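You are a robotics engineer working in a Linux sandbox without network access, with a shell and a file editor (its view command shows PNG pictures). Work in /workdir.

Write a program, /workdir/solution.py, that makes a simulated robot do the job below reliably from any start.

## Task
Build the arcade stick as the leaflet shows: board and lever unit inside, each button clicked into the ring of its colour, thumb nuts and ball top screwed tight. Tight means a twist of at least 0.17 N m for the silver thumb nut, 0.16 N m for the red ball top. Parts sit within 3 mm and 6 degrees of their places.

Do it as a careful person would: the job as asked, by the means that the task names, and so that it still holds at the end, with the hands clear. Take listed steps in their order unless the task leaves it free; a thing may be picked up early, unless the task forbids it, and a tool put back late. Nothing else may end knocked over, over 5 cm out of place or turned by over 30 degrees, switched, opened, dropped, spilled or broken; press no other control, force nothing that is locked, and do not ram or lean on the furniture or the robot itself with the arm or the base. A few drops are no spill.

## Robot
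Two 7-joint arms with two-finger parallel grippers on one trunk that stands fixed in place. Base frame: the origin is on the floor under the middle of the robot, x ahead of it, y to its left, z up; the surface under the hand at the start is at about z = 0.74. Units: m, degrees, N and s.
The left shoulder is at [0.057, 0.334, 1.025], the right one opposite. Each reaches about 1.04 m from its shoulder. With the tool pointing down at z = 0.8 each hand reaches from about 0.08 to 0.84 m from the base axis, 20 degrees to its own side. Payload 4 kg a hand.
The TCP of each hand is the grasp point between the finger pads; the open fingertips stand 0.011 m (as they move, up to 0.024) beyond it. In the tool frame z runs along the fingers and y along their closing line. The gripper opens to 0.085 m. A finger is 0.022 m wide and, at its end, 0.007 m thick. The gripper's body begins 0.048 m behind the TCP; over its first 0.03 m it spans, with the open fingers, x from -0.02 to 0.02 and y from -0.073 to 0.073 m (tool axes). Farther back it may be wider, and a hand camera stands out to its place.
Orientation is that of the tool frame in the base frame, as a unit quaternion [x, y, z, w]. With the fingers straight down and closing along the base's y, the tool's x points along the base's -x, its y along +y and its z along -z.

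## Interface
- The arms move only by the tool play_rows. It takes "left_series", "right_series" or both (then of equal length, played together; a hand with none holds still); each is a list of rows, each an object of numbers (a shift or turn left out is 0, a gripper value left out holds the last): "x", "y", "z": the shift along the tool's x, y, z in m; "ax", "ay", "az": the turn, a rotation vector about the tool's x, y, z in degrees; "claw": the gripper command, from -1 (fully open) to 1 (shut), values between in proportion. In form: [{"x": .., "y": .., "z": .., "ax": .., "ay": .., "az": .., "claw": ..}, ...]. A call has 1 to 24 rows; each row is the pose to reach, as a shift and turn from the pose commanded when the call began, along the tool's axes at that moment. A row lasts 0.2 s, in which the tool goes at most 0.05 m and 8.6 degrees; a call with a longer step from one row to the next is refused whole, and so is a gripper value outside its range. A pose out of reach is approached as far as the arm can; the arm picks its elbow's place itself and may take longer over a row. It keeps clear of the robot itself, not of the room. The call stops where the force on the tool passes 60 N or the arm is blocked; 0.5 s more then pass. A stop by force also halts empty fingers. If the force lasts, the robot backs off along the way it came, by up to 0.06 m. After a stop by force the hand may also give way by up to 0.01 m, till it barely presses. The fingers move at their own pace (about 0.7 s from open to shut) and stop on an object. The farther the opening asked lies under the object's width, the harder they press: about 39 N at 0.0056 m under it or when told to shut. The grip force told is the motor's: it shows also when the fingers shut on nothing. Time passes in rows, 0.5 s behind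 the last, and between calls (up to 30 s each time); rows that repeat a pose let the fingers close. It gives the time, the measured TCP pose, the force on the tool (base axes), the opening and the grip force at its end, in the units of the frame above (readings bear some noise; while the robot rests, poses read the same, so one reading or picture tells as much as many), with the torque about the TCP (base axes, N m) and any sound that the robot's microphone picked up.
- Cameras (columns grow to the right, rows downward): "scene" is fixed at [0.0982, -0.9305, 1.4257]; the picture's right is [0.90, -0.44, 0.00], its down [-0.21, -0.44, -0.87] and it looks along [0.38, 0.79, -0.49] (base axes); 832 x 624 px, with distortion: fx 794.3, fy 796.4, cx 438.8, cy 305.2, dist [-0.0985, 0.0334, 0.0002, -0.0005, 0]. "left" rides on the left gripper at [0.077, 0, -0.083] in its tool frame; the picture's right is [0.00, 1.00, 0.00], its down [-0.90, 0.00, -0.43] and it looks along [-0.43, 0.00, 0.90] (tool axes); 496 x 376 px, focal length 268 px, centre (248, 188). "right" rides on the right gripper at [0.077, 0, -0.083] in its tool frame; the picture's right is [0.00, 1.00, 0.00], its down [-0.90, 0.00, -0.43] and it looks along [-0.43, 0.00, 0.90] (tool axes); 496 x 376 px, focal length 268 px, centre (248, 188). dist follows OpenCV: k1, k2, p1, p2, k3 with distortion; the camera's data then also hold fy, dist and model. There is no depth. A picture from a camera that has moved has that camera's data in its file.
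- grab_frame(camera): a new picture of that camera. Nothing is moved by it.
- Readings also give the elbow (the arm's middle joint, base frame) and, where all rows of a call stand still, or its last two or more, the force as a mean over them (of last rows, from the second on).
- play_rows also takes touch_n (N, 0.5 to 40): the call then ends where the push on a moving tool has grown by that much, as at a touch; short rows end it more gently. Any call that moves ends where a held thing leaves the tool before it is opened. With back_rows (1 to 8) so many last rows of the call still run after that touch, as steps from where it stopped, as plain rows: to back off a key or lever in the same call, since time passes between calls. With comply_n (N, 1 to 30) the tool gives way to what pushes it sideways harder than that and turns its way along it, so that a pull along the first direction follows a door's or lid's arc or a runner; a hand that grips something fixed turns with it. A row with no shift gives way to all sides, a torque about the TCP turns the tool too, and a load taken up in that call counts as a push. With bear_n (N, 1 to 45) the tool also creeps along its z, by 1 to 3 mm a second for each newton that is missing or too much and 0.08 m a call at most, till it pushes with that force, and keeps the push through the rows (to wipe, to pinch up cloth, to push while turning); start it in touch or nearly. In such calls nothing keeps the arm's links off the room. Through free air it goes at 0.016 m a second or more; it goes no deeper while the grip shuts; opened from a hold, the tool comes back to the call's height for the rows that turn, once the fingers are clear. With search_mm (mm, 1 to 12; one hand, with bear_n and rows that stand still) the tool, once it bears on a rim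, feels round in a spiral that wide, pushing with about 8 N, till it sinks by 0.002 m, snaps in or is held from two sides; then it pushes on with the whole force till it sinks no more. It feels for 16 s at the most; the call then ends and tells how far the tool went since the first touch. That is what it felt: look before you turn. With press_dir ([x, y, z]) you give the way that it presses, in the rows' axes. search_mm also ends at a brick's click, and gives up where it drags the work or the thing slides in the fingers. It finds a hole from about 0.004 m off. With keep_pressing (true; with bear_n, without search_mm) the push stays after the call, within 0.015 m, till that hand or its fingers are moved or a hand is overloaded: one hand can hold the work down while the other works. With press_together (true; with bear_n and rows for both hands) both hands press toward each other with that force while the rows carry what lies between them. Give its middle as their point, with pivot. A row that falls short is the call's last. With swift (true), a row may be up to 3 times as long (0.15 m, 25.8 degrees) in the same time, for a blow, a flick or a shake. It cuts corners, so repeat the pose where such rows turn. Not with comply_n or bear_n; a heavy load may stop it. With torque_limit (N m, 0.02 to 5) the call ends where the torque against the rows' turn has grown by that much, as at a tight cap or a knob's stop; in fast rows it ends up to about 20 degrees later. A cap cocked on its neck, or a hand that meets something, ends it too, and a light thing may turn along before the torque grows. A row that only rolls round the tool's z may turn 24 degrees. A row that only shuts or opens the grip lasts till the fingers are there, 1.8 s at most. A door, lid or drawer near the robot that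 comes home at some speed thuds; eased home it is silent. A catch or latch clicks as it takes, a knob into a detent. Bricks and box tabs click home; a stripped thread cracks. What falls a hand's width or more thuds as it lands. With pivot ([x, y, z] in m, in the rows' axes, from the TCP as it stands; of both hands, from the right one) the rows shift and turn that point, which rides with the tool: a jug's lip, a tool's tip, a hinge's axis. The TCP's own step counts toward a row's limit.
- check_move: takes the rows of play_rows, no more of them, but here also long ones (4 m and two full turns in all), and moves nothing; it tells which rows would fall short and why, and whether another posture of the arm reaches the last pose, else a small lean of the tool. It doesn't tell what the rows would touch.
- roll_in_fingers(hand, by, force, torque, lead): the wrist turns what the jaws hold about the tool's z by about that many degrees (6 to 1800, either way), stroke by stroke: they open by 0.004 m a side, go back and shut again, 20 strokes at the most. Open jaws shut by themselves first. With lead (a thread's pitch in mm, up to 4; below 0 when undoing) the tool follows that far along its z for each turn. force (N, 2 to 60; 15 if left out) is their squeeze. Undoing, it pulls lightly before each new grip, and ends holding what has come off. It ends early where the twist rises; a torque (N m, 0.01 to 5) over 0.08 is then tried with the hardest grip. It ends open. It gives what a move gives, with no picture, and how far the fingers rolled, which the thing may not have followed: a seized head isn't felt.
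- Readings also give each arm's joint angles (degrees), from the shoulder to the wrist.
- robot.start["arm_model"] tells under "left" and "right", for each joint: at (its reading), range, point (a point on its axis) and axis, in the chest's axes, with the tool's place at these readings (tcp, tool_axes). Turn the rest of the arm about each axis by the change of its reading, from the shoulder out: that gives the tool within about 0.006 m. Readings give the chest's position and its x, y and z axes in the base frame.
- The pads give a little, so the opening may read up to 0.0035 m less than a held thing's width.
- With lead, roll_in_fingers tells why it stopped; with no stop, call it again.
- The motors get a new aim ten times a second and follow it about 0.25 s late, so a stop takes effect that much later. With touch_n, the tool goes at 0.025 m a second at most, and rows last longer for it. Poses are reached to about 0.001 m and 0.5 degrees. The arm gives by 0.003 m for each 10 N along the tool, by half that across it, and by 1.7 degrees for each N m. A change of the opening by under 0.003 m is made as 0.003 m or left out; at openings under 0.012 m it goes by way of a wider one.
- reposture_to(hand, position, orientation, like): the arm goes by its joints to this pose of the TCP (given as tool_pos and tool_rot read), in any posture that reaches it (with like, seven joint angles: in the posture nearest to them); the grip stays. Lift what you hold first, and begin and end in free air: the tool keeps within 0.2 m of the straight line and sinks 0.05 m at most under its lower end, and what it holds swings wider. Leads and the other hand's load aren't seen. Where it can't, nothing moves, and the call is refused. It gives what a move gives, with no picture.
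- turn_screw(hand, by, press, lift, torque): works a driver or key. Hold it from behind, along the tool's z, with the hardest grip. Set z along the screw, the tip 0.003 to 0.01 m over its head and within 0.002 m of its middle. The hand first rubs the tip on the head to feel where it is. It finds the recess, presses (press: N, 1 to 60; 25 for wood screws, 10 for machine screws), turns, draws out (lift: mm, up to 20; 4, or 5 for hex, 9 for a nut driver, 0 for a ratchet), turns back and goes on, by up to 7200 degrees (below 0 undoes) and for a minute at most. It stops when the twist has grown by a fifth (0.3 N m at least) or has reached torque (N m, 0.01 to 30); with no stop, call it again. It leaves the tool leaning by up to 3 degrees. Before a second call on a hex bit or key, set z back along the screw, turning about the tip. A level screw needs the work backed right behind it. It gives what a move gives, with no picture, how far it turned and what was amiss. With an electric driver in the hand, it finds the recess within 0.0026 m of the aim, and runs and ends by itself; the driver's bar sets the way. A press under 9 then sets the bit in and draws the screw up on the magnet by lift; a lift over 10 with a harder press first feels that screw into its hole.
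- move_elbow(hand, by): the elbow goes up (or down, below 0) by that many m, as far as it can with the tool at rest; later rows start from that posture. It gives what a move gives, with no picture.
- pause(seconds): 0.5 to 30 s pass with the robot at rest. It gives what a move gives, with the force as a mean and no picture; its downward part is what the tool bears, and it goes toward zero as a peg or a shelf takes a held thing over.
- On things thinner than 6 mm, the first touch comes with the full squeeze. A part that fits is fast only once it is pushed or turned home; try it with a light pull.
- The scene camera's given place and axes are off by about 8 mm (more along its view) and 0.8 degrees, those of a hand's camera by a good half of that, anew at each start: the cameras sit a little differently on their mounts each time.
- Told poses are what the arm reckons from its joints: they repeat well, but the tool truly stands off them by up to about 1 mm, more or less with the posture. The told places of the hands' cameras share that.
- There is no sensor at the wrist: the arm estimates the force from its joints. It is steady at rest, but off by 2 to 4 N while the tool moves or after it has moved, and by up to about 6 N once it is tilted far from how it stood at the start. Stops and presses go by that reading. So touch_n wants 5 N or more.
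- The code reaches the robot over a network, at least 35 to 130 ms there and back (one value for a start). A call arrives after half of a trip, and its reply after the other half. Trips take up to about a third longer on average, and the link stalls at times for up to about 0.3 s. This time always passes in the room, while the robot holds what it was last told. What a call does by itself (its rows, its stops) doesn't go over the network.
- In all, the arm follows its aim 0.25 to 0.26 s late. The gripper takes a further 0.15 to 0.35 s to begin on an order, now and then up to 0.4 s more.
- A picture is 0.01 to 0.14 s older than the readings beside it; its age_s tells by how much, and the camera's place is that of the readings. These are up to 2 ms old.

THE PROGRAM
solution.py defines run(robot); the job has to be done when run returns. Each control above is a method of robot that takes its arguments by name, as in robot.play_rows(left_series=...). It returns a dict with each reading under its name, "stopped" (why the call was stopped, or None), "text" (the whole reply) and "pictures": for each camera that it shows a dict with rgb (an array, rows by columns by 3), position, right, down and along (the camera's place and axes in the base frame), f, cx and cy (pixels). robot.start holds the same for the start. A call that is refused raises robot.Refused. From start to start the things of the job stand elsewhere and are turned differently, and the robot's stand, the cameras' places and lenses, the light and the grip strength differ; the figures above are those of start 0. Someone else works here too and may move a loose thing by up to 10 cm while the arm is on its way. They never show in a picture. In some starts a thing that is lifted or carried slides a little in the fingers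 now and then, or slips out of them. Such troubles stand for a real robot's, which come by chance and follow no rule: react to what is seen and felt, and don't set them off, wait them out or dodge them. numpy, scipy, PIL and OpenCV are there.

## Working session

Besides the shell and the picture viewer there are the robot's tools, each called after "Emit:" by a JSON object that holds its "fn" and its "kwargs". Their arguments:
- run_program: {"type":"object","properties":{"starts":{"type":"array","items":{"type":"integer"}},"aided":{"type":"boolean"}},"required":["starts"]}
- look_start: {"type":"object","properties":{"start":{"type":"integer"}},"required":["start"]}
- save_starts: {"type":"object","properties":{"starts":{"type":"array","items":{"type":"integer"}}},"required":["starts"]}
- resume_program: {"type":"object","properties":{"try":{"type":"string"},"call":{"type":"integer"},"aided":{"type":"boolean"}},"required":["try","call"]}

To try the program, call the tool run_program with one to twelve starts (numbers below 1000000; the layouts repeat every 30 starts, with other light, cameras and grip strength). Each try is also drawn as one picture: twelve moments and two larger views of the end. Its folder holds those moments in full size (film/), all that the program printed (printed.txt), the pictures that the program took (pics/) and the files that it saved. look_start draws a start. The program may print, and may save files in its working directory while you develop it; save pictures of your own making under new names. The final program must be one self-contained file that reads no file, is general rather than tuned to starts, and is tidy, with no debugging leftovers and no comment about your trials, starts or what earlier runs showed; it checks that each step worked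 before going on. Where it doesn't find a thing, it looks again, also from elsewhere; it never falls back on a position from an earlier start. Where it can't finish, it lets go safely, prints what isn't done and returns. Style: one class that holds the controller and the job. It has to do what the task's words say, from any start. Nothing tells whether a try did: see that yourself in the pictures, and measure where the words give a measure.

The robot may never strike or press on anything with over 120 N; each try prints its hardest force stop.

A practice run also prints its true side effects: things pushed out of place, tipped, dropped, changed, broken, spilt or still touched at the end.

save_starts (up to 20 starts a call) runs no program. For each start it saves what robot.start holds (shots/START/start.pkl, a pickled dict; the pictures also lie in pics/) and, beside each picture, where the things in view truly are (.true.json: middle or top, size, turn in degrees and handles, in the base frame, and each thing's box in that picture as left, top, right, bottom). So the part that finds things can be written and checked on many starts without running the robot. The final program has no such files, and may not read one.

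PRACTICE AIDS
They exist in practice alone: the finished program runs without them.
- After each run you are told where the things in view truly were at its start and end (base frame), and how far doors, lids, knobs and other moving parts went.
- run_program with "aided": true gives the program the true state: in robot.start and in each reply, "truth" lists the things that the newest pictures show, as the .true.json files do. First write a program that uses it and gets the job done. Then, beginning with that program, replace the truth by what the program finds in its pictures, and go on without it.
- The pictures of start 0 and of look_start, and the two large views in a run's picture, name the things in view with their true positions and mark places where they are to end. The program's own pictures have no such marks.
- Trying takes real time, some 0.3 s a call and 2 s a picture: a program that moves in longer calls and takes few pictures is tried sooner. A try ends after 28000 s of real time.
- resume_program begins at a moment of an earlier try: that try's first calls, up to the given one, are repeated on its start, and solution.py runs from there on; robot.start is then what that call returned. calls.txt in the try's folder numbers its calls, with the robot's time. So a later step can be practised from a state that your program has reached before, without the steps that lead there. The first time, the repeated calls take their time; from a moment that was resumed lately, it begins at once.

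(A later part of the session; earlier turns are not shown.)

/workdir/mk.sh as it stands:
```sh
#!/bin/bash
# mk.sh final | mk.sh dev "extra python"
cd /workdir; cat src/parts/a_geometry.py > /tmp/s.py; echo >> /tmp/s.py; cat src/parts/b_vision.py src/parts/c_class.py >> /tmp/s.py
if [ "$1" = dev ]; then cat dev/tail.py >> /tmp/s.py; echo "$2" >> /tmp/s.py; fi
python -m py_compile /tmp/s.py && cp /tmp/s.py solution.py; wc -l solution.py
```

```bash
cd /workdir && ./mk.sh dev "" && ls runs | tail -15 && ls runs/024_start120 && sed -n 296,312p src/parts/c_class.py && cat src/parts/b_vision.py
```

```text
1208 solution.py
023_start94
023_start96
023_start97
024_start120
024_start121
024_start122
024_start128
024_start129
024_start130
024_start132
024_start133
024_start135
024_start144
024_start146
024_start147
calls.txt
film
film.png
log.txt
pics
printed.txt
solution.py
step0.pkl
step1.pkl
step10.pkl
step11.pkl
step12.pkl
step13.pkl
step14.pkl
step15.pkl
step16.pkl
step17.pkl
step18.pkl
step19.pkl
step2.pkl
step3.pkl
step4.pkl
step5.pkl
step6.pkl
step7.pkl
step8.pkl
step9.pkl
v
                self.confirm(part, view, (4, 4, 0, 0, 0, 0 if kind in ROUND else 2))
        tool = part.pose @ relative
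        self.move(within_reach(self.hand, raised(tool, 28)))
        if not self.move(tool, 5, touch_n=8):
            raise RuntimeError(f"the fingers met something by the {kind}")
        self.set_fingers(0)
        if abs(self.opening() - grasp.grip.width) > 3:
            self.set_fingers(grasp.opening)
            raise RuntimeError(f"the fingers missed the {kind}")
        self.held = SimpleNamespace(part=part, grip=grasp.grip, pose=inv(self.tool()) @ part.pose)
        if kind in ROUND and on_map(self.relief(), placed(tool, (44, 0, 0))) > TABLE + 45:
            self.rise(45)
        self.measure_hold()
        if kind != "panel" and not self.known("panel").fitted:
            self.draw_out()

    def draw_out(self):

# ---------------------------------------------------------------------------- pictures

NEAR, MIDDLING, FAR = (4, 3, 2, 1.5), (6, 4, 3, 2, 1.5), (11, 8, 5, 3, 2, 1.5)  # pixels searched, round by round


def tones(rgb):
    """Per pixel the logarithms of red over green, green over blue and brightness."""
    logs = np.log(cv2.GaussianBlur(rgb.astype(np.float32), (0, 0), 0.8) + 4)
    return np.stack([logs[..., 0] - logs[..., 1], logs[..., 1] - logs[..., 2], logs.max(axis=2)], -1)


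def table_tone_of(views):
    pixels = np.vstack([tones(view.rgb)[view.rgb.max(axis=2) < 250] for view in views])
    warmth = pixels[:, 0] + pixels[:, 1]
    return np.median(pixels[(warmth > 0.25) & (warmth < 0.9) & (pixels[:, 2] > 4.6)], axis=0)


def colour_masks(rgb, table_tone):
    """Which pixels show each colour, with the oak of the table as the white balance."""
    red, yellow, light = np.moveaxis(tones(rgb) - table_tone + (0.13, 0.29, 0), -1, 0)
    strength, hue = np.hypot(red, yellow), np.degrees(np.arctan2(yellow, red))

    def coloured(middle, spread, least):
        return (abs(wrap(hue - middle)) < spread) & (strength > least) & (light > -1.9)

    return {"table": (abs(red - 0.11) < 0.09) & (abs(yellow - 0.29) < 0.12) & (light > -1.2),
            "wood": coloured(56, 12, 0.35) & (red > 0.2), "red": coloured(3, 24, 0.3), "yellow": coloured(88, 16, 0.5),
            "green": coloured(148, 28, 0.25), "blue": coloured(228, 22, 0.3), "purple": coloured(285, 35, 0.14),
            "pale": (strength < 0.15) & (light > -0.8), "dark": (strength < 0.2) & (light < -0.3) | (light < -1.3)}


def project(view, points):
    local = placed(inv(view.camera), points)
    return local[..., :2] / np.maximum(local[..., 2:], 1.0) * view.focal + view.centre


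def sample(image, pixels):
    pixels = pixels.astype(np.float32)
    return cv2.remap(image, pixels[..., 0], pixels[..., 1], cv2.INTER_CUBIC, borderMode=cv2.BORDER_REPLICATE)


def fill(image, outline, value):
    hull = cv2.convexHull(np.clip(np.round(outline[:, :2] * 8), -1e5, 1e5).astype(np.int32))
    cv2.fillConvexPoly(image, hull, float(value), shift=3)


def lookup(image, points):
    """The values of an image at the nearest pixels, 0 outside it."""
    cells = np.round(points[..., :2]).astype(int)
    inside = np.clip(cells, 0, np.array(image.shape[::-1]) - 1)
    return image[inside[..., 1], inside[..., 0]] * (cells == inside).all(axis=-1)


def on_map(image, points):
    return lookup(image, points[..., :2] - MAP_CORNER)


def without(view, things):
    """The view with these things blanked out."""
    clear = view.clear.copy()
    for each in things:
        for outline in each.shape.solids:
            fill(clear, project(view, placed(each.pose, np.vstack([outline, outline * (1, 1, 0)]))), 0)
    return changed(view, clear=cv2.erode(clear, np.ones((5, 5), np.uint8)))


def from_above(views, colour, height, cell):
    """A map of the level plane at that height: 1 where it shows the colour, -1 where not, 0 where unseen."""
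    size = (MAP_SIZE[0] // cell, MAP_SIZE[1] // cell)
    plane = np.array([[cell, 0, MAP_CORNER[0]], [0, cell, MAP_CORNER[1]], [0, 0, height], [0, 0, 1]])
    total = 0
    for view in views:
        lens = np.array([[view.focal, 0, view.centre[0]], [0, view.focal, view.centre[1]], [0, 0, 1]])
        votes = np.dstack([view.clear * (2.0 * view.masks[colour] - 1), view.clear]).astype(np.float32)
        total += cv2.warpPerspective(votes, lens @ (inv(view.camera) @ plane)[:3], size,
                                     flags=cv2.INTER_LINEAR | cv2.WARP_INVERSE_MAP)
    return total[..., 0] / np.maximum(total[..., 1], 1)


def match_patches(views, shape, foot, least, cell=2):
    """Scores and poses, best first, at which the views show the colour patches of a thing."""
    half = int(max(norm(patch[2][0], axis=1).max() for patch in shape.patches) / cell) + 1
    maps = {colour: from_above(views, colour, foot + shape.face, cell) for colour in {p[0] for p in shape.patches}}
    left, top, width, height = cv2.boundingRect(np.uint8(next(iter(maps.values())) != 0))
    best, best_yaw = np.full((height, width), -1, np.float32), np.zeros((height, width))
    for yaw in range(0, max(shape.symmetry, 1), 3):
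        kernels = dict.fromkeys(maps, 0)
        for colour, sign, outlines, cutouts in shape.patches:
            patch = np.zeros((2 * half + 1,) * 2, np.float32)
            for value, group in ((1, outlines), (0, cutouts)):
                for outline in group:
                    fill(patch, outline @ turn([0, 0, -yaw]) / cell + half, value)
            kernels[colour] += sign * patch / patch.sum() / len(shape.patches)
        score = sum(cv2.filter2D(maps[colour][top:top + height, left:left + width], -1, kernels[colour],
                                 borderType=cv2.BORDER_CONSTANT) for colour in maps)
        best_yaw[score > best] = yaw
        best = np.maximum(best, score)
    found = []
    while best.size and best.max() > least and len(found) < 12:
        row, column = np.unravel_index(best.argmax(), best.shape)
        spot = MAP_CORNER + cell * np.array([left + column, top + row])
        found.append((best[row, column], upright((*spot, foot), best_yaw[row, column])))
        cv2.circle(best, (int(column), int(row)), half, -1, -1)
    return found


def in_sight(view, points, relief):
    """Which points are in the picture and hidden neither by the hand nor by what stands on the table."""
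    seen = lookup(view.clear, project(view, points)) > 0
    if relief is not None:
        rays = origin(view.camera) - points
        path = points[:, None] + rays[:, None] / rays[:, None, 2:] * np.arange(1.0, 80.0, 2.0)[:, None]
        seen &= (on_map(relief, path) < path[..., 2]).all(axis=1)
    return seen


def expected_edges(view, shape, pose):
    """Points, tangents and polarities of the edges that a thing shows to the view."""
    rows = shape.marks
    if shape.hull is not None:
        corners = cv2.convexHull(np.float32(project(view, placed(pose, shape.hull))), clockwise=True, returnPoints=False)
        rows = np.vstack([rows, edges(shape.hull[corners.ravel()], shape.inside, 3)])
    return placed(pose, rows[:, :3]), rows[:, 3:6] @ pose[:3, :3].T, rows[:, 6]


def find_edges(view, points, tangents, inside, reach):
    """Normals of the expected edges, and the offset along them and contrast of the edge that the picture shows."""
    pixels = project(view, points)
    along = project(view, points + 0.1 * tangents) - pixels
    normals = along[:, ::-1] * (-1, 1) / np.maximum(norm(along, axis=1, keepdims=True), 1e-9)
    steps = np.arange(-reach - 1, reach + 1.01, 0.5)
    profile = sample(view.image, pixels[:, None] + normals[:, None] * steps[:, None])
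    change = profile[:, 2:] - profile[:, :-2]
    contrast = norm(change, axis=2) * (change.sum(axis=2) * inside[:, None] <= 0)
    before, at, after = contrast[:, :-2], contrast[:, 1:-1], contrast[:, 2:]
    peaks = at * ((at >= before) & (at >= after))
    best = np.arange(len(points)), np.argmax(peaks / (1 + (steps[2:-2] / reach) ** 2), axis=1)
    bend = np.minimum(before[best] - 2 * at[best] + after[best], -1e-6)
    offsets = steps[2:-2][best[1]] + np.clip(0.25 * (before[best] - after[best]) / bend, -0.25, 0.25)
    return normals, offsets, peaks[best]


def fit_edges(views, shape, pose, freedom, relief=None, reaches=MIDDLING, mount_freedom=(0,) * 6):
    """Moves a pose until the model's edges lie on those in the views.

    freedom is how far each of its shifts and turns may be off, mount_freedom the same for the camera on the hand.
    The result holds the pose, the change of the mount, how many edge points were in sight and the share of them met.
    """
    scale = np.array([*freedom, *mount_freedom], float)
    result = SimpleNamespace(pose=pose, mount=np.eye(4), seen=0, support=0.0)
    gone = np.zeros(12)
    for reach in reaches:
        slopes, misses, contrasts = [], [], []
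        for view in views:
            view = changed(view, camera=view.camera @ result.mount)
            points, tangents, inside = expected_edges(view, shape, result.pose)
            seen = in_sight(view, points, relief)
            if not seen.any():
                continue
            points = points[seen]
            normals, offsets, contrast = find_edges(view, points, tangents[seen], inside[seen], reach)
            local = placed(inv(view.camera), points)
            depth = local[:, 2:]
            pull = np.column_stack([normals, -(normals * local[:, :2] / depth).sum(axis=1)]) * view.focal / depth
            push = pull @ view.camera[:3, :3].T
            slopes.append(np.hstack([push, np.radians(np.cross(points - origin(result.pose), push)),
                                     -pull, -np.radians(np.cross(local, pull))]) * scale)
            misses.append(offsets)
            contrasts.append(contrast)
        if not slopes:
            return SimpleNamespace(pose=pose, mount=np.eye(4), seen=0, support=0.0)
        slopes, misses, met = np.vstack(slopes), np.concatenate(misses), np.concatenate(contrasts) > 5
        step = np.zeros(12)
        for spread in np.linspace(0.8, 0.2, 8) * reach:
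            weighted = slopes.T * met / (1 + ((misses - slopes @ step) / spread) ** 2)
            step = np.linalg.solve(weighted @ slopes + np.eye(12), weighted @ misses - gone)
        gone += step
        change = step * scale
        result.pose = shifted(turned(result.pose, change[3:6], origin(result.pose)), change[:3])
        result.mount = result.mount @ frame(change[6:9], turn(change[9:]))
        result.seen, result.support = len(met), np.mean(met & (abs(misses - slopes @ step) < 0.9))
    return result


def mount_from_pads(views):
    """The shift of a hand's camera from its told place, from where it sees the fingers against a bright ground."""
    view = changed(views[0], image=np.minimum(np.max([view.image for view in views], axis=0), 127),
                   clear=np.ones_like(views[0].clear), camera=views[0].told)
    return fit_edges([view], pads_model(view.opening), view.tool, (0,) * 6, None, (24, 20, 16, 10, 6, 4, 3, 2, 2),
                     (5, 5, 8, 0, 0, 0)).mount


def find_large(views, kind, foot):
    """The best fit of a large thing standing at that height, or None."""
    shape, fits = MODELS[kind], []
    matches = match_patches(views, shape, foot, 0.25)
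    for pose in [pose for score, pose in matches[:4] if score > 0.6 * matches[0][0]]:
        for start in [pose @ upright((step, 0, 0), yaw) for step in (0, -11, 11) for yaw in (0, 180)]:
            fits.append(fit_edges(views, shape, start, (5, 5, 0, 0, 0, 3), relief_of([thing(kind, start)])))
    return max((fit for fit in fits if fit.seen > 80 and fit.support > 0.55), key=lambda fit: fit.support, default=None)


def looks_like(view, kind, pose):
    """Tells parts of one colour and size apart: a nut has a dark bore, and a ball lacks the edge of a button's cap."""
    if kind in ("nut", "white button"):
        bore, top = (sample(view.image, project(view, placed(pose, circle(r, 12.7)))[None]).mean(axis=2) for r in (1, 7))
        return (bore.min() < 0.8 * np.median(top)) == (kind == "nut")
    if kind in ("ball", "red button"):
        cap = MODELS["red button"].marks
        contrast = find_edges(view, placed(pose, cap[:, :3]), cap[:, 3:6], cap[:, 6], 1.5)[2]
        return (np.percentile(contrast, 25) < 8) == (kind == "ball")
    return True


def find_round(view):
    """The round parts that the view shows standing on the table; quality is their lead over any other reading."""
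    candidates = []
    for kind in ROUND:
        shape = MODELS[kind]
        for score, pose in match_patches([view], shape, TABLE + shape.foot, 0.35):
            away = (origin(pose) - origin(view.camera)) * (1, 1, 0) / apart(pose, view.camera)
            fit = max((fit_edges([view], shape, shifted(pose, step * away), (4, 4, 0, 0, 0, 0)) for step in (0, -6, 6)),
                      key=lambda fit: fit.support)
            whole = fit.seen > 0.7 * len(expected_edges(view, shape, fit.pose)[0])
            quality = score + fit.support - 0.3 * (not looks_like(view, kind, fit.pose)) - 0.2 * (kind == "ball")
            if whole and fit.support > 0.55:
                candidates.append(thing(kind, fit.pose, quality))
    found = []
    for part in candidates:
        rivals = [other.quality for other in candidates
                  if overlap(part, other) and (other.kind != part.kind or other.quality > part.quality)]
        found.append(changed(part, quality=part.quality - max([1.25, *rivals])))
    return [part for part in found if part.quality > 0]


def overlap(part, other):
    return apart(part.pose, other.pose) < part.shape.radius + other.shape.radius - 3
```

Emit:
{"fn": "run_program", "kwargs": {"starts": [163,167,177,153,164,172,162,155,161,166,168,169]}}

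```text
start 163: the program ran to its end; ended at 1153 s after 643 calls; force stops 0; side effects: none; picture: runs/025_start163/film.png
truly, at the start (base frame, m): arcade stick case middle [0.65, 0.181, 0.774], turned -86.0 degrees; encoder board middle [0.629, 0.688, 0.745], turned -24.0 degrees; lever unit middle [0.511, 0.484, 0.78], turned 0.0 degrees; top panel middle [0.671, 0.513, 0.764], turned -94.0 degrees; shaft cover middle [0.547, -0.256, 0.754], turned -128.0 degrees; dust washer middle [0.737, -0.039, 0.754], turned -82.0 degrees; silver thumb nut middle [0.497, 0.262, 0.746], turned 3.0 degrees; silver thumb nut middle [0.435, -0.055, 0.746], turned -117.0 degrees; silver thumb nut middle [0.463, 0.149, 0.746], turned 20.0 degrees; silver thumb nut middle [0.487, 0.074, 0.746], turned 74.0 degrees; red arcade button middle [0.698, -0.097, 0.755], turned 60.0 degrees; yellow arcade button middle [0.688, -0.203, 0.755], turned -119.0 degrees; green arcade button middle [0.545, -0.149, 0.755], turned 100.0 degrees; blue arcade button middle [0.599, -0.295, 0.755], turned -163.0 degrees; red arcade button middle [0.435, 0.347, 0.755], turned 143.0 degrees; yellow arcade button middle [0.468, -0.3, 0.755], turned -7.0 degrees
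truly, at the end (base frame, m): arcade stick case middle [0.615, 0.194, 0.774], turned -86.0 degrees; top panel middle [0.614, 0.194, 0.794], turned -86.0 degrees; shaft cover middle [0.601, 0.271, 0.806], turned -98.0 degrees; dust washer middle [0.601, 0.271, 0.798], turned -43.0 degrees; silver thumb nut middle [0.684, 0.322, 0.803], turned -27.0 degrees; silver thumb nut middle [0.529, 0.311, 0.803], turned -113.0 degrees; silver thumb nut middle [0.701, 0.076, 0.803], turned -29.0 degrees; silver thumb nut middle [0.546, 0.066, 0.803], turned 46.0 degrees; red arcade button middle [0.581, 0.2, 0.792], turned 86.0 degrees; yellow arcade button middle [0.597, 0.162, 0.792], turned -35.0 degrees; blue arcade button middle [0.599, 0.084, 0.792], turned -90.0 degrees; red arcade button middle [0.62, 0.203, 0.792], turned 126.0 degrees; yellow arcade button middle [0.636, 0.165, 0.792], turned 21.0 degrees; green arcade button middle [0.639, 0.126, 0.792], turned 40.0 degrees; blue arcade button middle [0.638, 0.087, 0.792], turned -54.0 degrees; small white button middle [0.681, 0.207, 0.792], turned -100.0 degrees
[639 1144s] The arcade stick is built.

start 167: the program ran to its end; ended at 1219 s after 728 calls; force stops 0; side effects: none; picture: runs/025_start167/film.png
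truly, at the start (base frame, m): arcade stick case middle [0.583, 0.151, 0.774], turned -87.0 degrees; encoder board middle [0.452, 0.333, 0.745], turned 11.0 degrees; lever unit middle [0.395, 0.44, 0.78], turned -166.0 degrees; top panel middle [0.579, 0.457, 0.764], turned -84.0 degrees; shaft cover middle [0.639, -0.154, 0.754], turned 25.0 degrees; dust washer middle [0.653, -0.073, 0.754], turned -95.0 degrees; silver thumb nut middle [0.472, -0.037, 0.746], turned 22.0 degrees; silver thumb nut middle [0.429, 0.187, 0.746], turned 138.0 degrees; silver thumb nut middle [0.447, -0.142, 0.746], turned 36.0 degrees; silver thumb nut middle [0.617, -0.238, 0.746], turned 106.0 degrees; red arcade button middle [0.419, 0.08, 0.755], turned 157.0 degrees; yellow arcade button middle [0.588, -0.178, 0.755], turned -87.0 degrees; green arcade button middle [0.486, -0.321, 0.755], turned -126.0 degrees; blue arcade button middle [0.698, -0.361, 0.755], turned 119.0 degrees; red arcade button middle [0.355, 0.224, 0.755], turned 81.0 degrees; yellow arcade button middle [0.721, -0.204, 0.755], turned -168.0 degrees
truly, at the end (base frame, m): arcade stick case middle [0.584, 0.151, 0.774], turned -87.0 degrees; top panel middle [0.585, 0.151, 0.794], turned -87.0 degrees; shaft cover middle [0.572, 0.228, 0.806], turned 55.0 degrees; dust washer middle [0.573, 0.228, 0.798], turned -74.0 degrees; silver thumb nut middle [0.669, 0.032, 0.803], turned 3.0 degrees; silver thumb nut middle [0.656, 0.278, 0.803], turned 117.0 degrees; silver thumb nut middle [0.513, 0.024, 0.803], turned 25.0 degrees; silver thumb nut middle [0.5, 0.27, 0.803], turned 127.0 degrees; red arcade button middle [0.551, 0.157, 0.792], turned -161.0 degrees; yellow arcade button middle [0.606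, 0.121, 0.792], turned -72.0 degrees; green arcade button middle [0.569, 0.08, 0.792], turned -119.0 degrees; blue arcade button middle [0.567, 0.041, 0.792], turned 147.0 degrees; red arcade button middle [0.59, 0.159, 0.792], turned 84.0 degrees; yellow arcade button middle [0.567, 0.119, 0.792], turned -48.0 degrees; green arcade button middle [0.608, 0.082, 0.792], turned -157.0 degrees; blue arcade button middle [0.606, 0.043, 0.792], turned -37.0 degrees
[51 85s] Trying again: the lever is not where it was.
[300 567s] Trying again: the nut is not where it was.
[724 1211s] The arcade stick is built.

start 177: the program ran to its end; ended at 1204 s after 651 calls; force stops 0; side effects: none; picture: runs/025_start177/film.png
truly, at the start (base frame, m): arcade stick case middle [0.627, 0.201, 0.774], turned -94.0 degrees; encoder board middle [0.456, 0.358, 0.745], turned 4.0 degrees; lever unit middle [0.453, 0.586, 0.78], turned 96.0 degrees; top panel middle [0.637, 0.583, 0.764], turned -93.0 degrees; shaft cover middle [0.753, 0.018, 0.754], turned 30.0 degrees; dust washer middle [0.569, 0.023, 0.754], turned -96.0 degrees; silver thumb nut middle [0.659, 0.451, 0.746], turned 179.0 degrees; silver thumb nut middle [0.452, 0.515, 0.746], turned -62.0 degrees; silver thumb nut middle [0.515, -0.065, 0.746], turned -69.0 degrees; silver thumb nut middle [0.427, 0.285, 0.746], turned 147.0 degrees; red arcade button middle [0.379, -0.215, 0.755], turned -154.0 degrees; yellow arcade button middle [0.408, 0.151, 0.755], turned 140.0 degrees; green arcade button middle [0.821, -0.049, 0.755], turned -54.0 degrees; blue arcade button middle [0.407, 0.074, 0.755], turned -67.0 degrees; red arcade button middle [0.478, 0.178, 0.755], turned 86.0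 degrees; yellow arcade button middle [0.66, -0.192, 0.755], turned 49.0 degrees
truly, at the end (base frame, m): arcade stick case middle [0.628, 0.201, 0.774], turned -93.0 degrees; top panel middle [0.628, 0.201, 0.794], turned -93.0 degrees; shaft cover middle [0.625, 0.279, 0.806], turned 24.0 degrees; dust washer middle [0.624, 0.28, 0.798], turned -72.0 degrees; silver thumb nut middle [0.557, 0.329, 0.803], turned 119.0 degrees; silver thumb nut middle [0.698, 0.074, 0.803], turned -140.0 degrees; silver thumb nut middle [0.543, 0.083, 0.803], turned -108.0 degrees; silver thumb nut middle [0.713, 0.319, 0.803], turned 118.0 degrees; red arcade button middle [0.595, 0.211, 0.792], turned -67.0 degrees; yellow arcade button middle [0.646, 0.169, 0.792], turned 145.0 degrees; green arcade button middle [0.605, 0.132, 0.792], turned -55.0 degrees; blue arcade button middle [0.637, 0.091, 0.792], turned -69.0 degrees; red arcade button middle [0.634, 0.209, 0.792], turned 89.0 degrees; yellow arcade button middle [0.607, 0.171, 0.792], turned 144.0 degrees; green arcade button middle [0.644, 0.13, 0.792], turned -20.0 degrees; blue arcade button middle [0.598, 0.094, 0.792], turned -6.0 degrees
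[34 68s] Trying again: the board slipped out of the fingers.
[647 1195s] The arcade stick is built.

start 153: the program ran to its end; ended at 1208 s after 698 calls; force stops 0; side effects: none; picture: runs/025_start153/film.png
truly, at the start (base frame, m): arcade stick case middle [0.68, 0.147, 0.774], turned -99.0 degrees; encoder board middle [0.645, 0.35, 0.745], turned 5.0 degrees; lever unit middle [0.615, 0.727, 0.78], turned 26.0 degrees; top panel middle [0.694, 0.474, 0.764], turned -111.0 degrees; shaft cover middle [0.435, -0.091, 0.754], turned 98.0 degrees; dust washer middle [0.714, -0.065, 0.754], turned -106.0 degrees; silver thumb nut middle [0.653, -0.077, 0.746], turned -34.0 degrees; silver thumb nut middle [0.549, 0.259, 0.746], turned -17.0 degrees; silver thumb nut middle [0.426, -0.014, 0.746], turned -105.0 degrees; silver thumb nut middle [0.535, 0.084, 0.746], turned -113.0 degrees; red arcade button middle [0.475, -0.155, 0.755], turned -81.0 degrees; yellow arcade button middle [0.795, -0.182, 0.755], turned -117.0 degrees; green arcade button middle [0.486, 0.16, 0.755], turned -168.0 degrees; blue arcade button middle [0.518, -0.27, 0.755], turned -76.0 degrees; red arcade button middle [0.446, 0.092, 0.755], turned 155.0 degrees; yellow arcade button middle [0.49, -0.054, 0.755], turned 49.0 degrees
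truly, at the end (base frame, m): arcade stick case middle [0.643, 0.164, 0.774], turned -99.0 degrees; top panel middle [0.642, 0.165, 0.794], turned -99.0 degrees; shaft cover middle [0.647, 0.243, 0.806], turned 109.0 degrees; dust washer middle [0.647, 0.243, 0.798], turned -81.0 degrees; silver thumb nut middle [0.585, 0.298, 0.803], turned -52.0 degrees; silver thumb nut middle [0.7, 0.03, 0.803], turned -80.0 degrees; silver thumb nut middle [0.546, 0.055, 0.803], turned -138.0 degrees; silver thumb nut middle [0.739, 0.273, 0.803], turned -132.0 degrees; red arcade button middle [0.611, 0.178, 0.792], turned -67.0 degrees; yellow arcade button middle [0.618, 0.137, 0.792], turned -115.0 degrees; green arcade button middle [0.651, 0.093, 0.792], turned -130.0 degrees; blue arcade button middle [0.641, 0.055, 0.792], turned -6.0 degrees; red arcade button middle [0.649, 0.172, 0.792], turned 174.0 degrees; yellow arcade button middle [0.657, 0.131, 0.792], turned 70.0 degrees; green arcade button middle [0.612, 0.099, 0.792], turned -59.0 degrees; blue arcade button middle [0.602, 0.061, 0.792], turned -46.0 degrees
[694 1200s] The arcade stick is built.

start 164: the program ran to its end; ended at 1271 s after 743 calls; force stops 0; side effects: none; picture: runs/025_start164/film.png
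truly, at the start (base frame, m): arcade stick case middle [0.629, 0.122, 0.774], turned -93.0 degrees; encoder board middle [0.611, 0.322, 0.745], turned -162.0 degrees; lever unit middle [0.488, 0.565, 0.78], turned -9.0 degrees; top panel middle [0.663, 0.465, 0.764], turned -88.0 degrees; shaft cover middle [0.522, -0.342, 0.754], turned -6.0 degrees; dust washer middle [0.726, -0.08, 0.754], turned -100.0 degrees; silver thumb nut middle [0.461, 0.319, 0.746], turned -61.0 degrees; silver thumb nut middle [0.439, -0.02, 0.746], turned 14.0 degrees; silver thumb nut middle [0.496, 0.384, 0.746], turned -160.0 degrees; silver thumb nut middle [0.48, 0.16, 0.746], turned 165.0 degrees; red arcade button middle [0.428, -0.134, 0.755], turned -100.0 degrees; yellow arcade button middle [0.519, -0.156, 0.755], turned -78.0 degrees; green arcade button middle [0.495, -0.296, 0.755], turned 18.0 degrees; blue arcade button middle [0.614, -0.342, 0.755], turned 45.0 degrees; red arcade button middle [0.454, 0.046, 0.755], turned -25.0 degrees; yellow arcade button middle [0.629, -0.205, 0.755], turned 36.0 degrees
truly, at the end (base frame, m): arcade stick case middle [0.599, 0.136, 0.774], turned -93.0 degrees; top panel middle [0.598, 0.137, 0.794], turned -93.0 degrees; shaft cover middle [0.595, 0.215, 0.806], turned 37.0 degrees; dust washer middle [0.595, 0.215, 0.798], turned -81.0 degrees; silver thumb nut middle [0.684, 0.255, 0.803], turned -103.0 degrees; silver thumb nut middle [0.528, 0.264, 0.803], turned -12.0 degrees; silver thumb nut middle [0.514, 0.018, 0.803], turned 107.0 degrees; silver thumb nut middle [0.67, 0.009, 0.803], turned 121.0 degrees; red arcade button middle [0.566, 0.147, 0.792], turned -74.0 degrees; yellow arcade button middle [0.616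, 0.105, 0.792], turned -18.0 degrees; green arcade button middle [0.614, 0.066, 0.792], turned 5.0 degrees; blue arcade button middle [0.569, 0.03, 0.792], turned 71.0 degrees; red arcade button middle [0.605, 0.145, 0.792], turned -7.0 degrees; yellow arcade button middle [0.577, 0.107, 0.792], turned 116.0 degrees; green arcade button middle [0.575, 0.068, 0.792], turned 80.0 degrees; blue arcade button middle [0.608, 0.028, 0.792], turned 141.0 degrees
[35 66s] Trying again: the fingers missed the panel.
[469 852s] Trying again: the yellow button is not where it was.
[739 1263s] The arcade stick is built.

start 172: the program ran to its end; ended at 1254 s after 741 calls; force stops 0; side effects: none; picture: runs/025_start172/film.png
truly, at the start (base frame, m): arcade stick case middle [0.676, 0.164, 0.774], turned -88.0 degrees; encoder board middle [0.659, 0.379, 0.745], turned 14.0 degrees; lever unit middle [0.533, 0.638, 0.78], turned -154.0 degrees; top panel middle [0.723, 0.501, 0.764], turned -92.0 degrees; shaft cover middle [0.48, 0.08, 0.754], turned -117.0 degrees; dust washer middle [0.717, -0.03, 0.754], turned -96.0 degrees; silver thumb nut middle [0.514, 0.387, 0.746], turned 128.0 degrees; silver thumb nut middle [0.416, 0.044, 0.746], turned 124.0 degrees; silver thumb nut middle [0.499, 0.151, 0.746], turned 133.0 degrees; silver thumb nut middle [0.485, 0.218, 0.746], turned 99.0 degrees; red arcade button middle [0.413, -0.241, 0.755], turned -7.0 degrees; yellow arcade button middle [0.557, -0.268, 0.755], turned 143.0 degrees; green arcade button middle [0.51, -0.041, 0.755], turned 39.0 degrees; blue arcade button middle [0.43, -0.138, 0.755], turned -148.0 degrees; red arcade button middle [0.563, -0.116, 0.755], turned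 122.0 degrees; yellow arcade button middle [0.573, -0.021, 0.755], turned 1.0 degrees
truly, at the end (base frame, m): arcade stick case middle [0.637, 0.179, 0.774], turned -88.0 degrees; top panel middle [0.636, 0.18, 0.794], turned -88.0 degrees; shaft cover middle [0.626, 0.257, 0.806], turned -26.0 degrees; dust washer middle [0.626, 0.257, 0.798], turned -73.0 degrees; silver thumb nut middle [0.564, 0.053, 0.803], turned 89.0 degrees; silver thumb nut middle [0.554, 0.299, 0.803], turned 89.0 degrees; silver thumb nut middle [0.71, 0.305, 0.803], turned 53.0 degrees; red arcade button middle [0.642, 0.188, 0.792], turned 35.0 degrees; yellow arcade button middle [0.619, 0.148, 0.792], turned -123.0 degrees; green arcade button middle [0.62, 0.109, 0.792], turned 64.0 degrees; blue arcade button middle [0.657, 0.072, 0.792], turned -119.0 degrees; red arcade button middle [0.603, 0.187, 0.792], turned 79.0 degrees; yellow arcade button middle [0.657, 0.15, 0.792], turned 54.0 degrees; green arcade button middle [0.659, 0.111, 0.792], turned -115.0 degrees; blue arcade button middle [0.618, 0.07, 0.792], turned -56.0 degrees; small white button middle [0.704, 0.19, 0.792], turned 104.0 degrees
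[544 937s] Trying again: the red button is not where it was.
[738 1248s] The arcade stick is built.

start 162: the program ran to its end; ended at 1192 s after 707 calls; force stops 0; side effects: none; picture: runs/025_start162/film.png
truly, at the start (base frame, m): arcade stick case middle [0.544, 0.221, 0.774], turned -86.0 degrees; encoder board middle [0.431, 0.428, 0.745], turned -97.0 degrees; lever unit middle [0.369, 0.636, 0.78], turned -169.0 degrees; top panel middle [0.549, 0.539, 0.764], turned -95.0 degrees; shaft cover middle [0.705, -0.127, 0.754], turned -140.0 degrees; dust washer middle [0.633, -0.009, 0.754], turned -72.0 degrees; silver thumb nut middle [0.334, 0.557, 0.746], turned -70.0 degrees; silver thumb nut middle [0.386, 0.119, 0.746], turned -79.0 degrees; silver thumb nut middle [0.359, -0.104, 0.746], turned 99.0 degrees; silver thumb nut middle [0.34, 0.216, 0.746], turned 144.0 degrees; red arcade button middle [0.499, -0.039, 0.755], turned -168.0 degrees; yellow arcade button middle [0.454, -0.287, 0.755], turned -98.0 degrees; green arcade button middle [0.391, -0.22, 0.755], turned -25.0 degrees; blue arcade button middle [0.639, -0.308, 0.755], turned -154.0 degrees; red arcade button middle [0.73, -0.227, 0.755], turned 139.0 degrees; yellow arcade button middle [0.491, -0.224, 0.755], turned -156.0 degrees
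truly, at the end (base frame, m): arcade stick case middle [0.544, 0.221, 0.774], turned -86.0 degrees; top panel middle [0.543, 0.221, 0.794], turned -86.0 degrees; shaft cover middle [0.531, 0.298, 0.806], turned -112.0 degrees; dust washer middle [0.531, 0.298, 0.798], turned -48.0 degrees; silver thumb nut middle [0.63, 0.103, 0.803], turned -151.0 degrees; silver thumb nut middle [0.474, 0.093, 0.803], turned -123.0 degrees; silver thumb nut middle [0.458, 0.338, 0.803], turned 112.0 degrees; silver thumb nut middle [0.614, 0.348, 0.803], turned 129.0 degrees; red arcade button middle [0.549, 0.229, 0.792], turned -148.0 degrees; yellow arcade button middle [0.527, 0.189, 0.792], turned 13.0 degrees; green arcade button middle [0.529, 0.15, 0.792], turned 11.0 degrees; blue arcade button middle [0.528, 0.111, 0.792], turned -121.0 degrees; red arcade button middle [0.51, 0.227, 0.792], turned 150.0 degrees; yellow arcade button middle [0.565, 0.191, 0.792], turned -29.0 degrees; green arcade button middle [0.568, 0.152, 0.792], turned -125.0 degrees; blue arcade button middle [0.566, 0.113, 0.792], turned -61.0 degrees
[703 1184s] The arcade stick is built.

start 155: the program ran to its end; ended at 1276 s after 714 calls; force stops 0; side effects: none; picture: runs/025_start155/film.png
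truly, at the start (base frame, m): arcade stick case middle [0.696, 0.186, 0.774], turned -95.0 degrees; encoder board middle [0.55, 0.423, 0.745], turned 86.0 degrees; lever unit middle [0.514, 0.548, 0.78], turned 174.0 degrees; top panel middle [0.713, 0.529, 0.764], turned -91.0 degrees; shaft cover middle [0.87, -0.095, 0.754], turned -147.0 degrees; dust washer middle [0.804, -0.024, 0.754], turned -117.0 degrees; silver thumb nut middle [0.554, 0.208, 0.746], turned 20.0 degrees; silver thumb nut middle [0.554, 0.259, 0.746], turned -83.0 degrees; silver thumb nut middle [0.527, 0.319, 0.746], turned -113.0 degrees; silver thumb nut middle [0.475, 0.276, 0.746], turned -148.0 degrees; red arcade button middle [0.466, -0.136, 0.755], turned -94.0 degrees; yellow arcade button middle [0.505, -0.029, 0.755], turned -93.0 degrees; green arcade button middle [0.492, -0.262, 0.755], turned 57.0 degrees; blue arcade button middle [0.697, -0.153, 0.755], turned 2.0 degrees; red arcade button middle [0.707, -0.039, 0.755], turned -162.0 degrees; yellow arcade button middle [0.531, -0.118, 0.755], turned 151.0 degrees
truly, at the end (base frame, m): arcade stick case middle [0.657, 0.199, 0.774], turned -95.0 degrees; top panel middle [0.656, 0.2, 0.794], turned -95.0 degrees; shaft cover middle [0.656, 0.278, 0.806], turned -130.0 degrees; dust washer middle [0.656, 0.278, 0.798], turned -87.0 degrees; silver thumb nut middle [0.724, 0.07, 0.803], turned -38.0 degrees; silver thumb nut middle [0.569, 0.084, 0.803], turned -153.0 degrees; silver thumb nut middle [0.59, 0.329, 0.803], turned -138.0 degrees; silver thumb nut middle [0.745, 0.315, 0.803], turned 155.0 degrees; red arcade button middle [0.663, 0.208, 0.792], turned -59.0 degrees; yellow arcade button middle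 [0.674, 0.168, 0.792], turned 4.0 degrees; green arcade button middle [0.67, 0.129, 0.792], turned 55.0 degrees; blue arcade button middle [0.624, 0.094, 0.792], turned 37.0 degrees; red arcade button middle [0.624, 0.211, 0.792], turned -147.0 degrees; yellow arcade button middle [0.635, 0.171, 0.792], turned -6.0 degrees; green arcade button middle [0.631, 0.132, 0.792], turned -24.0 degrees; blue arcade button middle [0.663, 0.09, 0.792], turned 95.0 degrees
[710 1267s] The arcade stick is built.

start 161: the program ran to its end; ended at 985 s after 559 calls; force stops 0; side effects: none; picture: runs/025_start161/film.png
truly, at the start (base frame, m): arcade stick case middle [0.614, 0.283, 0.774], turned -86.0 degrees; encoder board middle [0.443, 0.481, 0.745], turned 35.0 degrees; lever unit middle [0.397, 0.751, 0.78], turned 19.0 degrees; top panel middle [0.611, 0.667, 0.764], turned -82.0 degrees; shaft cover middle [0.504, -0.167, 0.754], turned 150.0 degrees; dust washer middle [0.653, 0.09, 0.754], turned -97.0 degrees; silver thumb nut middle [0.41, 0.249, 0.746], turned -120.0 degrees; silver thumb nut middle [0.564, 0.469, 0.746], turned -141.0 degrees; silver thumb nut middle [0.573, 0.095, 0.746], turned 164.0 degrees; silver thumb nut middle [0.693, 0.019, 0.746], turned -3.0 degrees; red arcade button middle [0.42, 0.018, 0.755], turned 137.0 degrees; yellow arcade button middle [0.664, -0.151, 0.755], turned -24.0 degrees; green arcade button middle [0.477, -0.088, 0.755], turned 58.0 degrees; blue arcade button middle [0.507, 0.085, 0.755], turned -48.0 degrees; red arcade button middle [0.616, -0.027, 0.755], turned -70.0 degrees; yellow arcade button middle [0.485, -0.227, 0.755], turned 127.0 degrees
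truly, at the end (base frame, m): arcade stick case middle [0.614, 0.283, 0.774], turned -86.0 degrees; lever unit middle [0.6, 0.36, 0.79], turned 94.0 degrees; top panel middle [0.614, 0.283, 0.794], turned -86.0 degrees; shaft cover middle [0.504, -0.167, 0.754], turned 150.0 degrees; silver thumb nut middle [0.682, 0.411, 0.803], turned -126.0 degrees; silver thumb nut middle [0.701, 0.166, 0.803], turned 172.0 degrees; silver thumb nut middle [0.546, 0.154, 0.803], turned 122.0 degrees; silver thumb nut middle [0.527, 0.399, 0.803], turned -15.0 degrees; red arcade button middle [0.619, 0.292, 0.792], turned 174.0 degrees; yellow arcade button middle [0.622, -0.094, 0.756], turned 43.0 degrees; green arcade button middle [0.639, 0.215, 0.792], turned 74.0 degrees; blue arcade button middle [0.638, 0.176, 0.792], turned -43.0 degrees; red arcade button middle [0.58, 0.289, 0.792], turned -24.0 degrees; yellow arcade button middle [0.636, 0.254, 0.792], turned 121.0 degrees; green arcade button middle [0.761, -0.017, 0.755], turned -22.0 degrees; blue arcade button middle [0.55, -0.103, 0.755], turned 24.0 degrees
[479 847s] Trying again: the yellow button slipped out of the fingers.
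[494 870s] Trying again: the fingers missed the yellow button.
[504 888s] Trying again: the yellow button is not where it was.
[514 907s] Trying again: the yellow button is not where it was.
[530 932s] Trying again: the yellow button sits askew in the fingers.
[545 957s] Trying again: the yellow button is not where it was.
[555 976s] Trying again: the yellow button is not where it was.
[555 976s] Stopped: the trouble does not pass. Not done: yellow button, green button, blue button, cover, washer, ball.

start 166: the program ran to its end; ended at 1111 s after 633 calls; force stops 0; side effects: none; picture: runs/025_start166/film.png
truly, at the start (base frame, m): arcade stick case middle [0.62, 0.207, 0.774], turned -88.0 degrees; encoder board middle [0.398, 0.437, 0.745], turned 75.0 degrees; lever unit middle [0.37, 0.603, 0.78], turned -3.0 degrees; top panel middle [0.607, 0.513, 0.764], turned -85.0 degrees; shaft cover middle [0.686, -0.115, 0.754], turned -148.0 degrees; dust washer middle [0.711, 0.007, 0.754], turned -89.0 degrees; silver thumb nut middle [0.457, 0.304, 0.746], turned -151.0 degrees; silver thumb nut middle [0.506, -0.058, 0.746], turned -60.0 degrees; silver thumb nut middle [0.373, 0.256, 0.746], turned -103.0 degrees; silver thumb nut middle [0.468, 0.457, 0.746], turned -179.0 degrees; red arcade button middle [0.438, 0.112, 0.755], turned 27.0 degrees; yellow arcade button middle [0.445, 0.016, 0.755], turned 1.0 degrees; green arcade button middle [0.651, -0.198, 0.755], turned -166.0 degrees; blue arcade button middle [0.598, -0.26, 0.755], turned 9.0 degrees; red arcade button middle [0.408, 0.188, 0.755], turned -42.0 degrees; yellow arcade button middle [0.633, -0.117, 0.755], turned -71.0 degrees
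truly, at the end (base frame, m): arcade stick case middle [0.62, 0.207, 0.774], turned -88.0 degrees; top panel middle [0.62, 0.207, 0.794], turned -88.0 degrees; shaft cover middle [0.61, 0.285, 0.806], turned -117.0 degrees; dust washer middle [0.609, 0.285, 0.798], turned -67.0 degrees; silver thumb nut middle [0.702, 0.087, 0.803], turned 146.0 degrees; silver thumb nut middle [0.538, 0.328, 0.803], turned -59.0 degrees; silver thumb nut middle [0.694, 0.333, 0.803], turned -138.0 degrees; silver thumb nut middle [0.546, 0.082, 0.803], turned 97.0 degrees; red arcade button middle [0.587, 0.214, 0.792], turned 81.0 degrees; yellow arcade button middle [0.641, 0.177, 0.792], turned 63.0 degrees; green arcade button middle [0.603, 0.137, 0.792], turned -124.0 degrees; blue arcade button middle [0.601, 0.098, 0.792], turned 58.0 degrees; red arcade button middle [0.626, 0.215, 0.792], turned -29.0 degrees; yellow arcade button middle [0.602, 0.176, 0.792], turned 13.0 degrees; green arcade button middle [0.642, 0.138, 0.792], turned 78.0 degrees; blue arcade button middle [0.64, 0.099, 0.792], turned 113.0 degrees
[352 705s] Trying again: the white button is not where it was.
[629 1102s] The arcade stick is built.

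start 168: the program ran to its end; ended at 1082 s after 632 calls; force stops 0; side effects: none; picture: runs/025_start168/film.png
truly, at the start (base frame, m): arcade stick case middle [0.569, 0.323, 0.774], turned -88.0 degrees; encoder board middle [0.411, 0.652, 0.745], turned 175.0 degrees; lever unit middle [0.383, 0.746, 0.78], turned -157.0 degrees; top panel middle [0.588, 0.63, 0.764], turned -88.0 degrees; shaft cover middle [0.431, -0.135, 0.754], turned 48.0 degrees; dust washer middle [0.713, 0.123, 0.754], turned -64.0 degrees; silver thumb nut middle [0.385, 0.406, 0.746], turned 63.0 degrees; silver thumb nut middle [0.411, 0.488, 0.746], turned 129.0 degrees; silver thumb nut middle [0.571, 0.107, 0.746], turned -148.0 degrees; silver thumb nut middle [0.459, 0.057, 0.746], turned 31.0 degrees; red arcade button middle [0.423, 0.211, 0.755], turned -12.0 degrees; yellow arcade button middle [0.694, -0.013, 0.755], turned 99.0 degrees; green arcade button middle [0.637, -0.021, 0.755], turned 100.0 degrees; blue arcade button middle [0.518, -0.103, 0.755], turned -161.0 degrees; red arcade button middle [0.436, 0.149, 0.755], turned -102.0 degrees; yellow arcade button middle [0.679, -0.09, 0.755], turned -87.0 degrees
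truly, at the end (base frame, m): arcade stick case middle [0.569, 0.323, 0.774], turned -88.0 degrees; top panel middle [0.569, 0.323, 0.794], turned -88.0 degrees; shaft cover middle [0.559, 0.401, 0.806], turned 158.0 degrees; dust washer middle [0.559, 0.401, 0.798], turned -36.0 degrees; silver thumb nut middle [0.643, 0.448, 0.803], turned 22.0 degrees; silver thumb nut middle [0.651, 0.203, 0.803], turned 33.0 degrees; silver thumb nut middle [0.487, 0.444, 0.803], turned -150.0 degrees; silver thumb nut middle [0.495, 0.198, 0.803], turned -2.0 degrees; red arcade button middle [0.574, 0.331, 0.792], turned 12.0 degrees; yellow arcade button middle [0.59, 0.293, 0.792], turned 171.0 degrees; green arcade button middle [0.552, 0.253, 0.792], turned 122.0 degrees; blue arcade button middle [0.549, 0.214, 0.792], turned -111.0 degrees; red arcade button middle [0.536, 0.33, 0.792], turned -126.0 degrees; yellow arcade button middle [0.551, 0.292, 0.792], turned -28.0 degrees; green arcade button middle [0.591, 0.254, 0.792], turned -157.0 degrees; blue arcade button middle [0.588, 0.215, 0.792], turned -80.0 degrees
[209 400s] Trying again: the nut is not where it was.
[629 1076s] The arcade stick is built.

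start 169: the program ran to its end; ended at 1223 s after 694 calls; force stops 0; side effects: none; picture: runs/025_start169/film.png
truly, at the start (base frame, m): arcade stick case middle [0.59, 0.113, 0.774], turned -88.0 degrees; encoder board middle [0.436, 0.323, 0.745], turned 167.0 degrees; lever unit middle [0.438, 0.451, 0.78], turned 117.0 degrees; top panel middle [0.622, 0.473, 0.764], turned -88.0 degrees; shaft cover middle [0.733, 0.111, 0.754], turned -122.0 degrees; dust washer middle [0.644, -0.083, 0.754], turned -83.0 degrees; silver thumb nut middle [0.393, 0.117, 0.746], turned -39.0 degrees; silver thumb nut middle [0.446, 0.103, 0.746], turned -95.0 degrees; silver thumb nut middle [0.451, 0.248, 0.746], turned 32.0 degrees; silver thumb nut middle [0.445, 0.189, 0.746], turned -54.0 degrees; red arcade button middle [0.75, -0.239, 0.755], turned 82.0 degrees; yellow arcade button middle [0.482, -0.345, 0.755], turned -84.0 degrees; green arcade button middle [0.617, -0.273, 0.755], turned -102.0 degrees; blue arcade button middle [0.565, -0.137, 0.755], turned 8.0 degrees; red arcade button middle [0.575, -0.08, 0.755], turned 171.0 degrees; yellow arcade button middle [0.483, -0.131, 0.755], turned -4.0 degrees
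truly, at the end (base frame, m): arcade stick case middle [0.58, 0.117, 0.774], turned -88.0 degrees; top panel middle [0.579, 0.118, 0.794], turned -88.0 degrees; shaft cover middle [0.569, 0.195, 0.806], turned -134.0 degrees; dust washer middle [0.569, 0.195, 0.798], turned -60.0 degrees; silver thumb nut middle [0.662, -0.003, 0.803], turned -70.0 degrees; silver thumb nut middle [0.498, 0.238, 0.803], turned -125.0 degrees; silver thumb nut middle [0.654, 0.243, 0.803], turned -12.0 degrees; silver thumb nut middle [0.506, -0.008, 0.803], turned -123.0 degrees; red arcade button middle [0.546, 0.125, 0.792], turned 79.0 degrees; yellow arcade button middle [0.561, 0.087, 0.792], turned 46.0 degrees; green arcade button middle [0.563, 0.048, 0.792], turned -24.0 degrees; blue arcade button middle [0.599, 0.01, 0.792], turned 19.0 degrees; red arcade button middle [0.585, 0.126, 0.792], turned -171.0 degrees; yellow arcade button middle [0.6, 0.088, 0.792], turned 16.0 degrees; green arcade button middle [0.602, 0.049, 0.792], turned 44.0 degrees; blue arcade button middle [0.56, 0.009, 0.792], turned -101.0 degrees
[399 765s] Trying again: the white button is not where it was.
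[690 1215s] The arcade stick is built.
```

```bash
cd /workdir && W=230 ./lg 025_161 465 500
```

```text
465 828s l let_go/fing 1 [580.1 288.8 827.6] y144 l0 e [-0. 0.1 -0.1] F [0.7 -0.2 -0.1] Tz -0.01 w42.0 g0 J50
466 829s l let_go/rise/move 2 [580. 288.3 868.1] y144 l0 e [-0.1 -0.4 0.4] F [1.3 0.2 0.] Tz -0.09 w42.0 g0 J48
467 831s l click_in/travel 4 [580.9 288.7 834.9] y144 l0 e [0.8 0. -0.2] F [2.9 0.6 0.7] Tz -0.01 w0.0 g31 J50
468 833s l click_in 8 [580.6 288. 830.9] y144 l0 e [0.2 -0.7 -4.2] F [-9.6 0.2 35.5] Tz -0.04 w0.0 g28 J50 heard: snap
469 834s l click_in/move 1 [579.8 290.1 835.8] y144 l0 e [-0.3 1.4 -19.3] F [1.2 0.4 1.8] Tz -0.11 w0.0 g30 J49
469 834s STEP 14 yellow button panel (31, -19, -15.0) real 1340
470 835s l take/travel/rise/move 2 [579.7 289.2 878.2] y144 l1 e [-0.1 -0.9 -0.4] F [2.4 0.3 -0.2] Tz -0.14 w0.0 g31 J48
471 838s l take/travel 14 [661.3 -149. 877.9] y120 l15 e [-0.3 -1.4 -0.7] F [3.1 2. -1.3] Tz -0.14 w47.6 g0 J30
473 841s l take/travel 5 [662.2 -148.3 813.] y120 l15 e [0.4 -0.7 -0.6] F [1.9 0.5 0.5] Tz -0.15 w47.6 g0 J33
474 841s FIT take/confirm d [0.3 0.14 0.] at [664.29 -151.27 740.] yaw -0.00 n 76 sup 0.84
475 842s l take/move 1 [662.3 -147.7 806.] y120 l15 e [0.2 -0.3 -0.6] F [2.6 0.5 -0.6] Tz -0.08 w47.6 g0 J33
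476 843s l take/move 6 [662.5 -147.7 777.9] y120 l15 e [0.4 -0.3 -0.7] F [2.2 0.4 -1.] Tz -0.04 w47.6 g0 J34
477 845s l take/fing 1 [662.3 -148.1 778.2] y120 l15 e [0.2 -0.7 -0.4] F [1.8 0.5 0.5] Tz -0.17 w32.8 g38 J34
478 845s FIT take/measure_hold d [-0.17 0.19 0.] at [-6.36 0.2 37.88] yaw 120.80 n 64 sup 0.83
479 847s l insert/travel/rise/move 4 [662.5 -147. 876.2] y120 l15 e [0.4 0.4 -1.1] F [1.9 0.5 0.4] Tz 0.0 w0.0 g30 J30 STOP stopped in row 4 (left hand): the held thing left the tool; the commanded pose is now the measured one
479 847s PRINT Trying again: the yellow button slipped out of the fingers.
480 848s l look_around/look_from/travel/rise/move 3 [662. -146.4 939.7] y120 l15 e [-0.5 0.6 -0.3] F [0.6 -0.2 -0.4] Tz -0.09 w0.0 g30 J27
481 851s l look_around/look_from/travel 12 [603.4 -100.5 940.3] y42 l0 e [-0.3 -0.1 0.3] F [1.9 1.9 0.9] Tz -0.13 w85.3 g0 J102
483 855s l look_around/look_from/travel 15 [603.9 -100.3 940.] y142 l0 e [0.2 0.1 0.] F [1.1 0.5 0.] Tz -0.02 w85.3 g0 J3
485 859s l look_around/look_from/travel 15 [603.8 -100.1 940.2] y-118 l0 e [0.1 0.3 0.2] F [0.6 0.4 0.] Tz -0.05 w85.3 g0 J-95
487 862s l take/travel 5 [626.5 -85.5 878.8] y-120 l0 e [-0.6 -0.1 -0.3] F [1.7 0.1 -0.3] Tz -0.06 w47.2 g0 J-90
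489 864s l take/travel 5 [626.6 -90.5 813.6] y-120 l0 e [-0.1 0.5 -0.5] F [2.4 0.2 -0.4] Tz -0.03 w47.2 g0 J-88
490 864s FIT take/confirm d [0.72 -0.05 0.] at [627.46 -91.09 740.] yaw -0.00 n 76 sup 0.51
491 865s l take/move 1 [628.1 -91.1 807.9] y-120 l0 e [0.6 -0. 0.8] F [2.1 -0.8 -1.6] Tz -0.14 w47.2 g0 J-88
492 867s l take/move 6 [627.3 -91.2 779.2] y-120 l0 e [-0.2 -0.1 0.1] F [2.1 0.2 0.1] Tz 0.01 w47.2 g0 J-87
493 868s l take/fing 1 [627.5 -91. 778.9] y-120 l0 e [0. 0.1 -0.2] F [1.2 0. -1.] Tz -0.03 w36.4 g38 J-87
494 870s l take/fing 1 [627.4 -91. 778.9] y-120 l0 e [-0.1 0.1 -0.2] F [1.1 -0.1 -0.9] Tz -0.03 w47.2 g0 J-87
494 870s PRINT Trying again: the fingers missed the yellow button.
495 872s l look_around/look_from/travel/rise/move 6 [616.7 -84.2 939.9] y-120 l0 e [-0.3 -0.9 -0.1] F [1.9 0.8 0.2] Tz -0.02 w47.2 g0 J-92
496 876s l look_around/look_from/travel 21 [617.3 -84.2 940.3] y68 l0 e [0.3 -0.9 0.3] F [1.6 -0.2 0.] Tz -0.04 w85.3 g0 J78
497 878s l look_around/look_from/travel 5 [617.2 -83.8 939.8] y43 l0 e [0.2 -0.5 -0.2] F [1.8 -0.1 -0.2] Tz -0.07 w85.3 g0 J102
499 882s l look_around/look_from/travel 15 [616.5 -83.1 940.3] y143 l0 e [-0.5 0.2 0.3] F [1.5 1.4 -0.8] Tz -0.14 w85.3 g0 J3
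```

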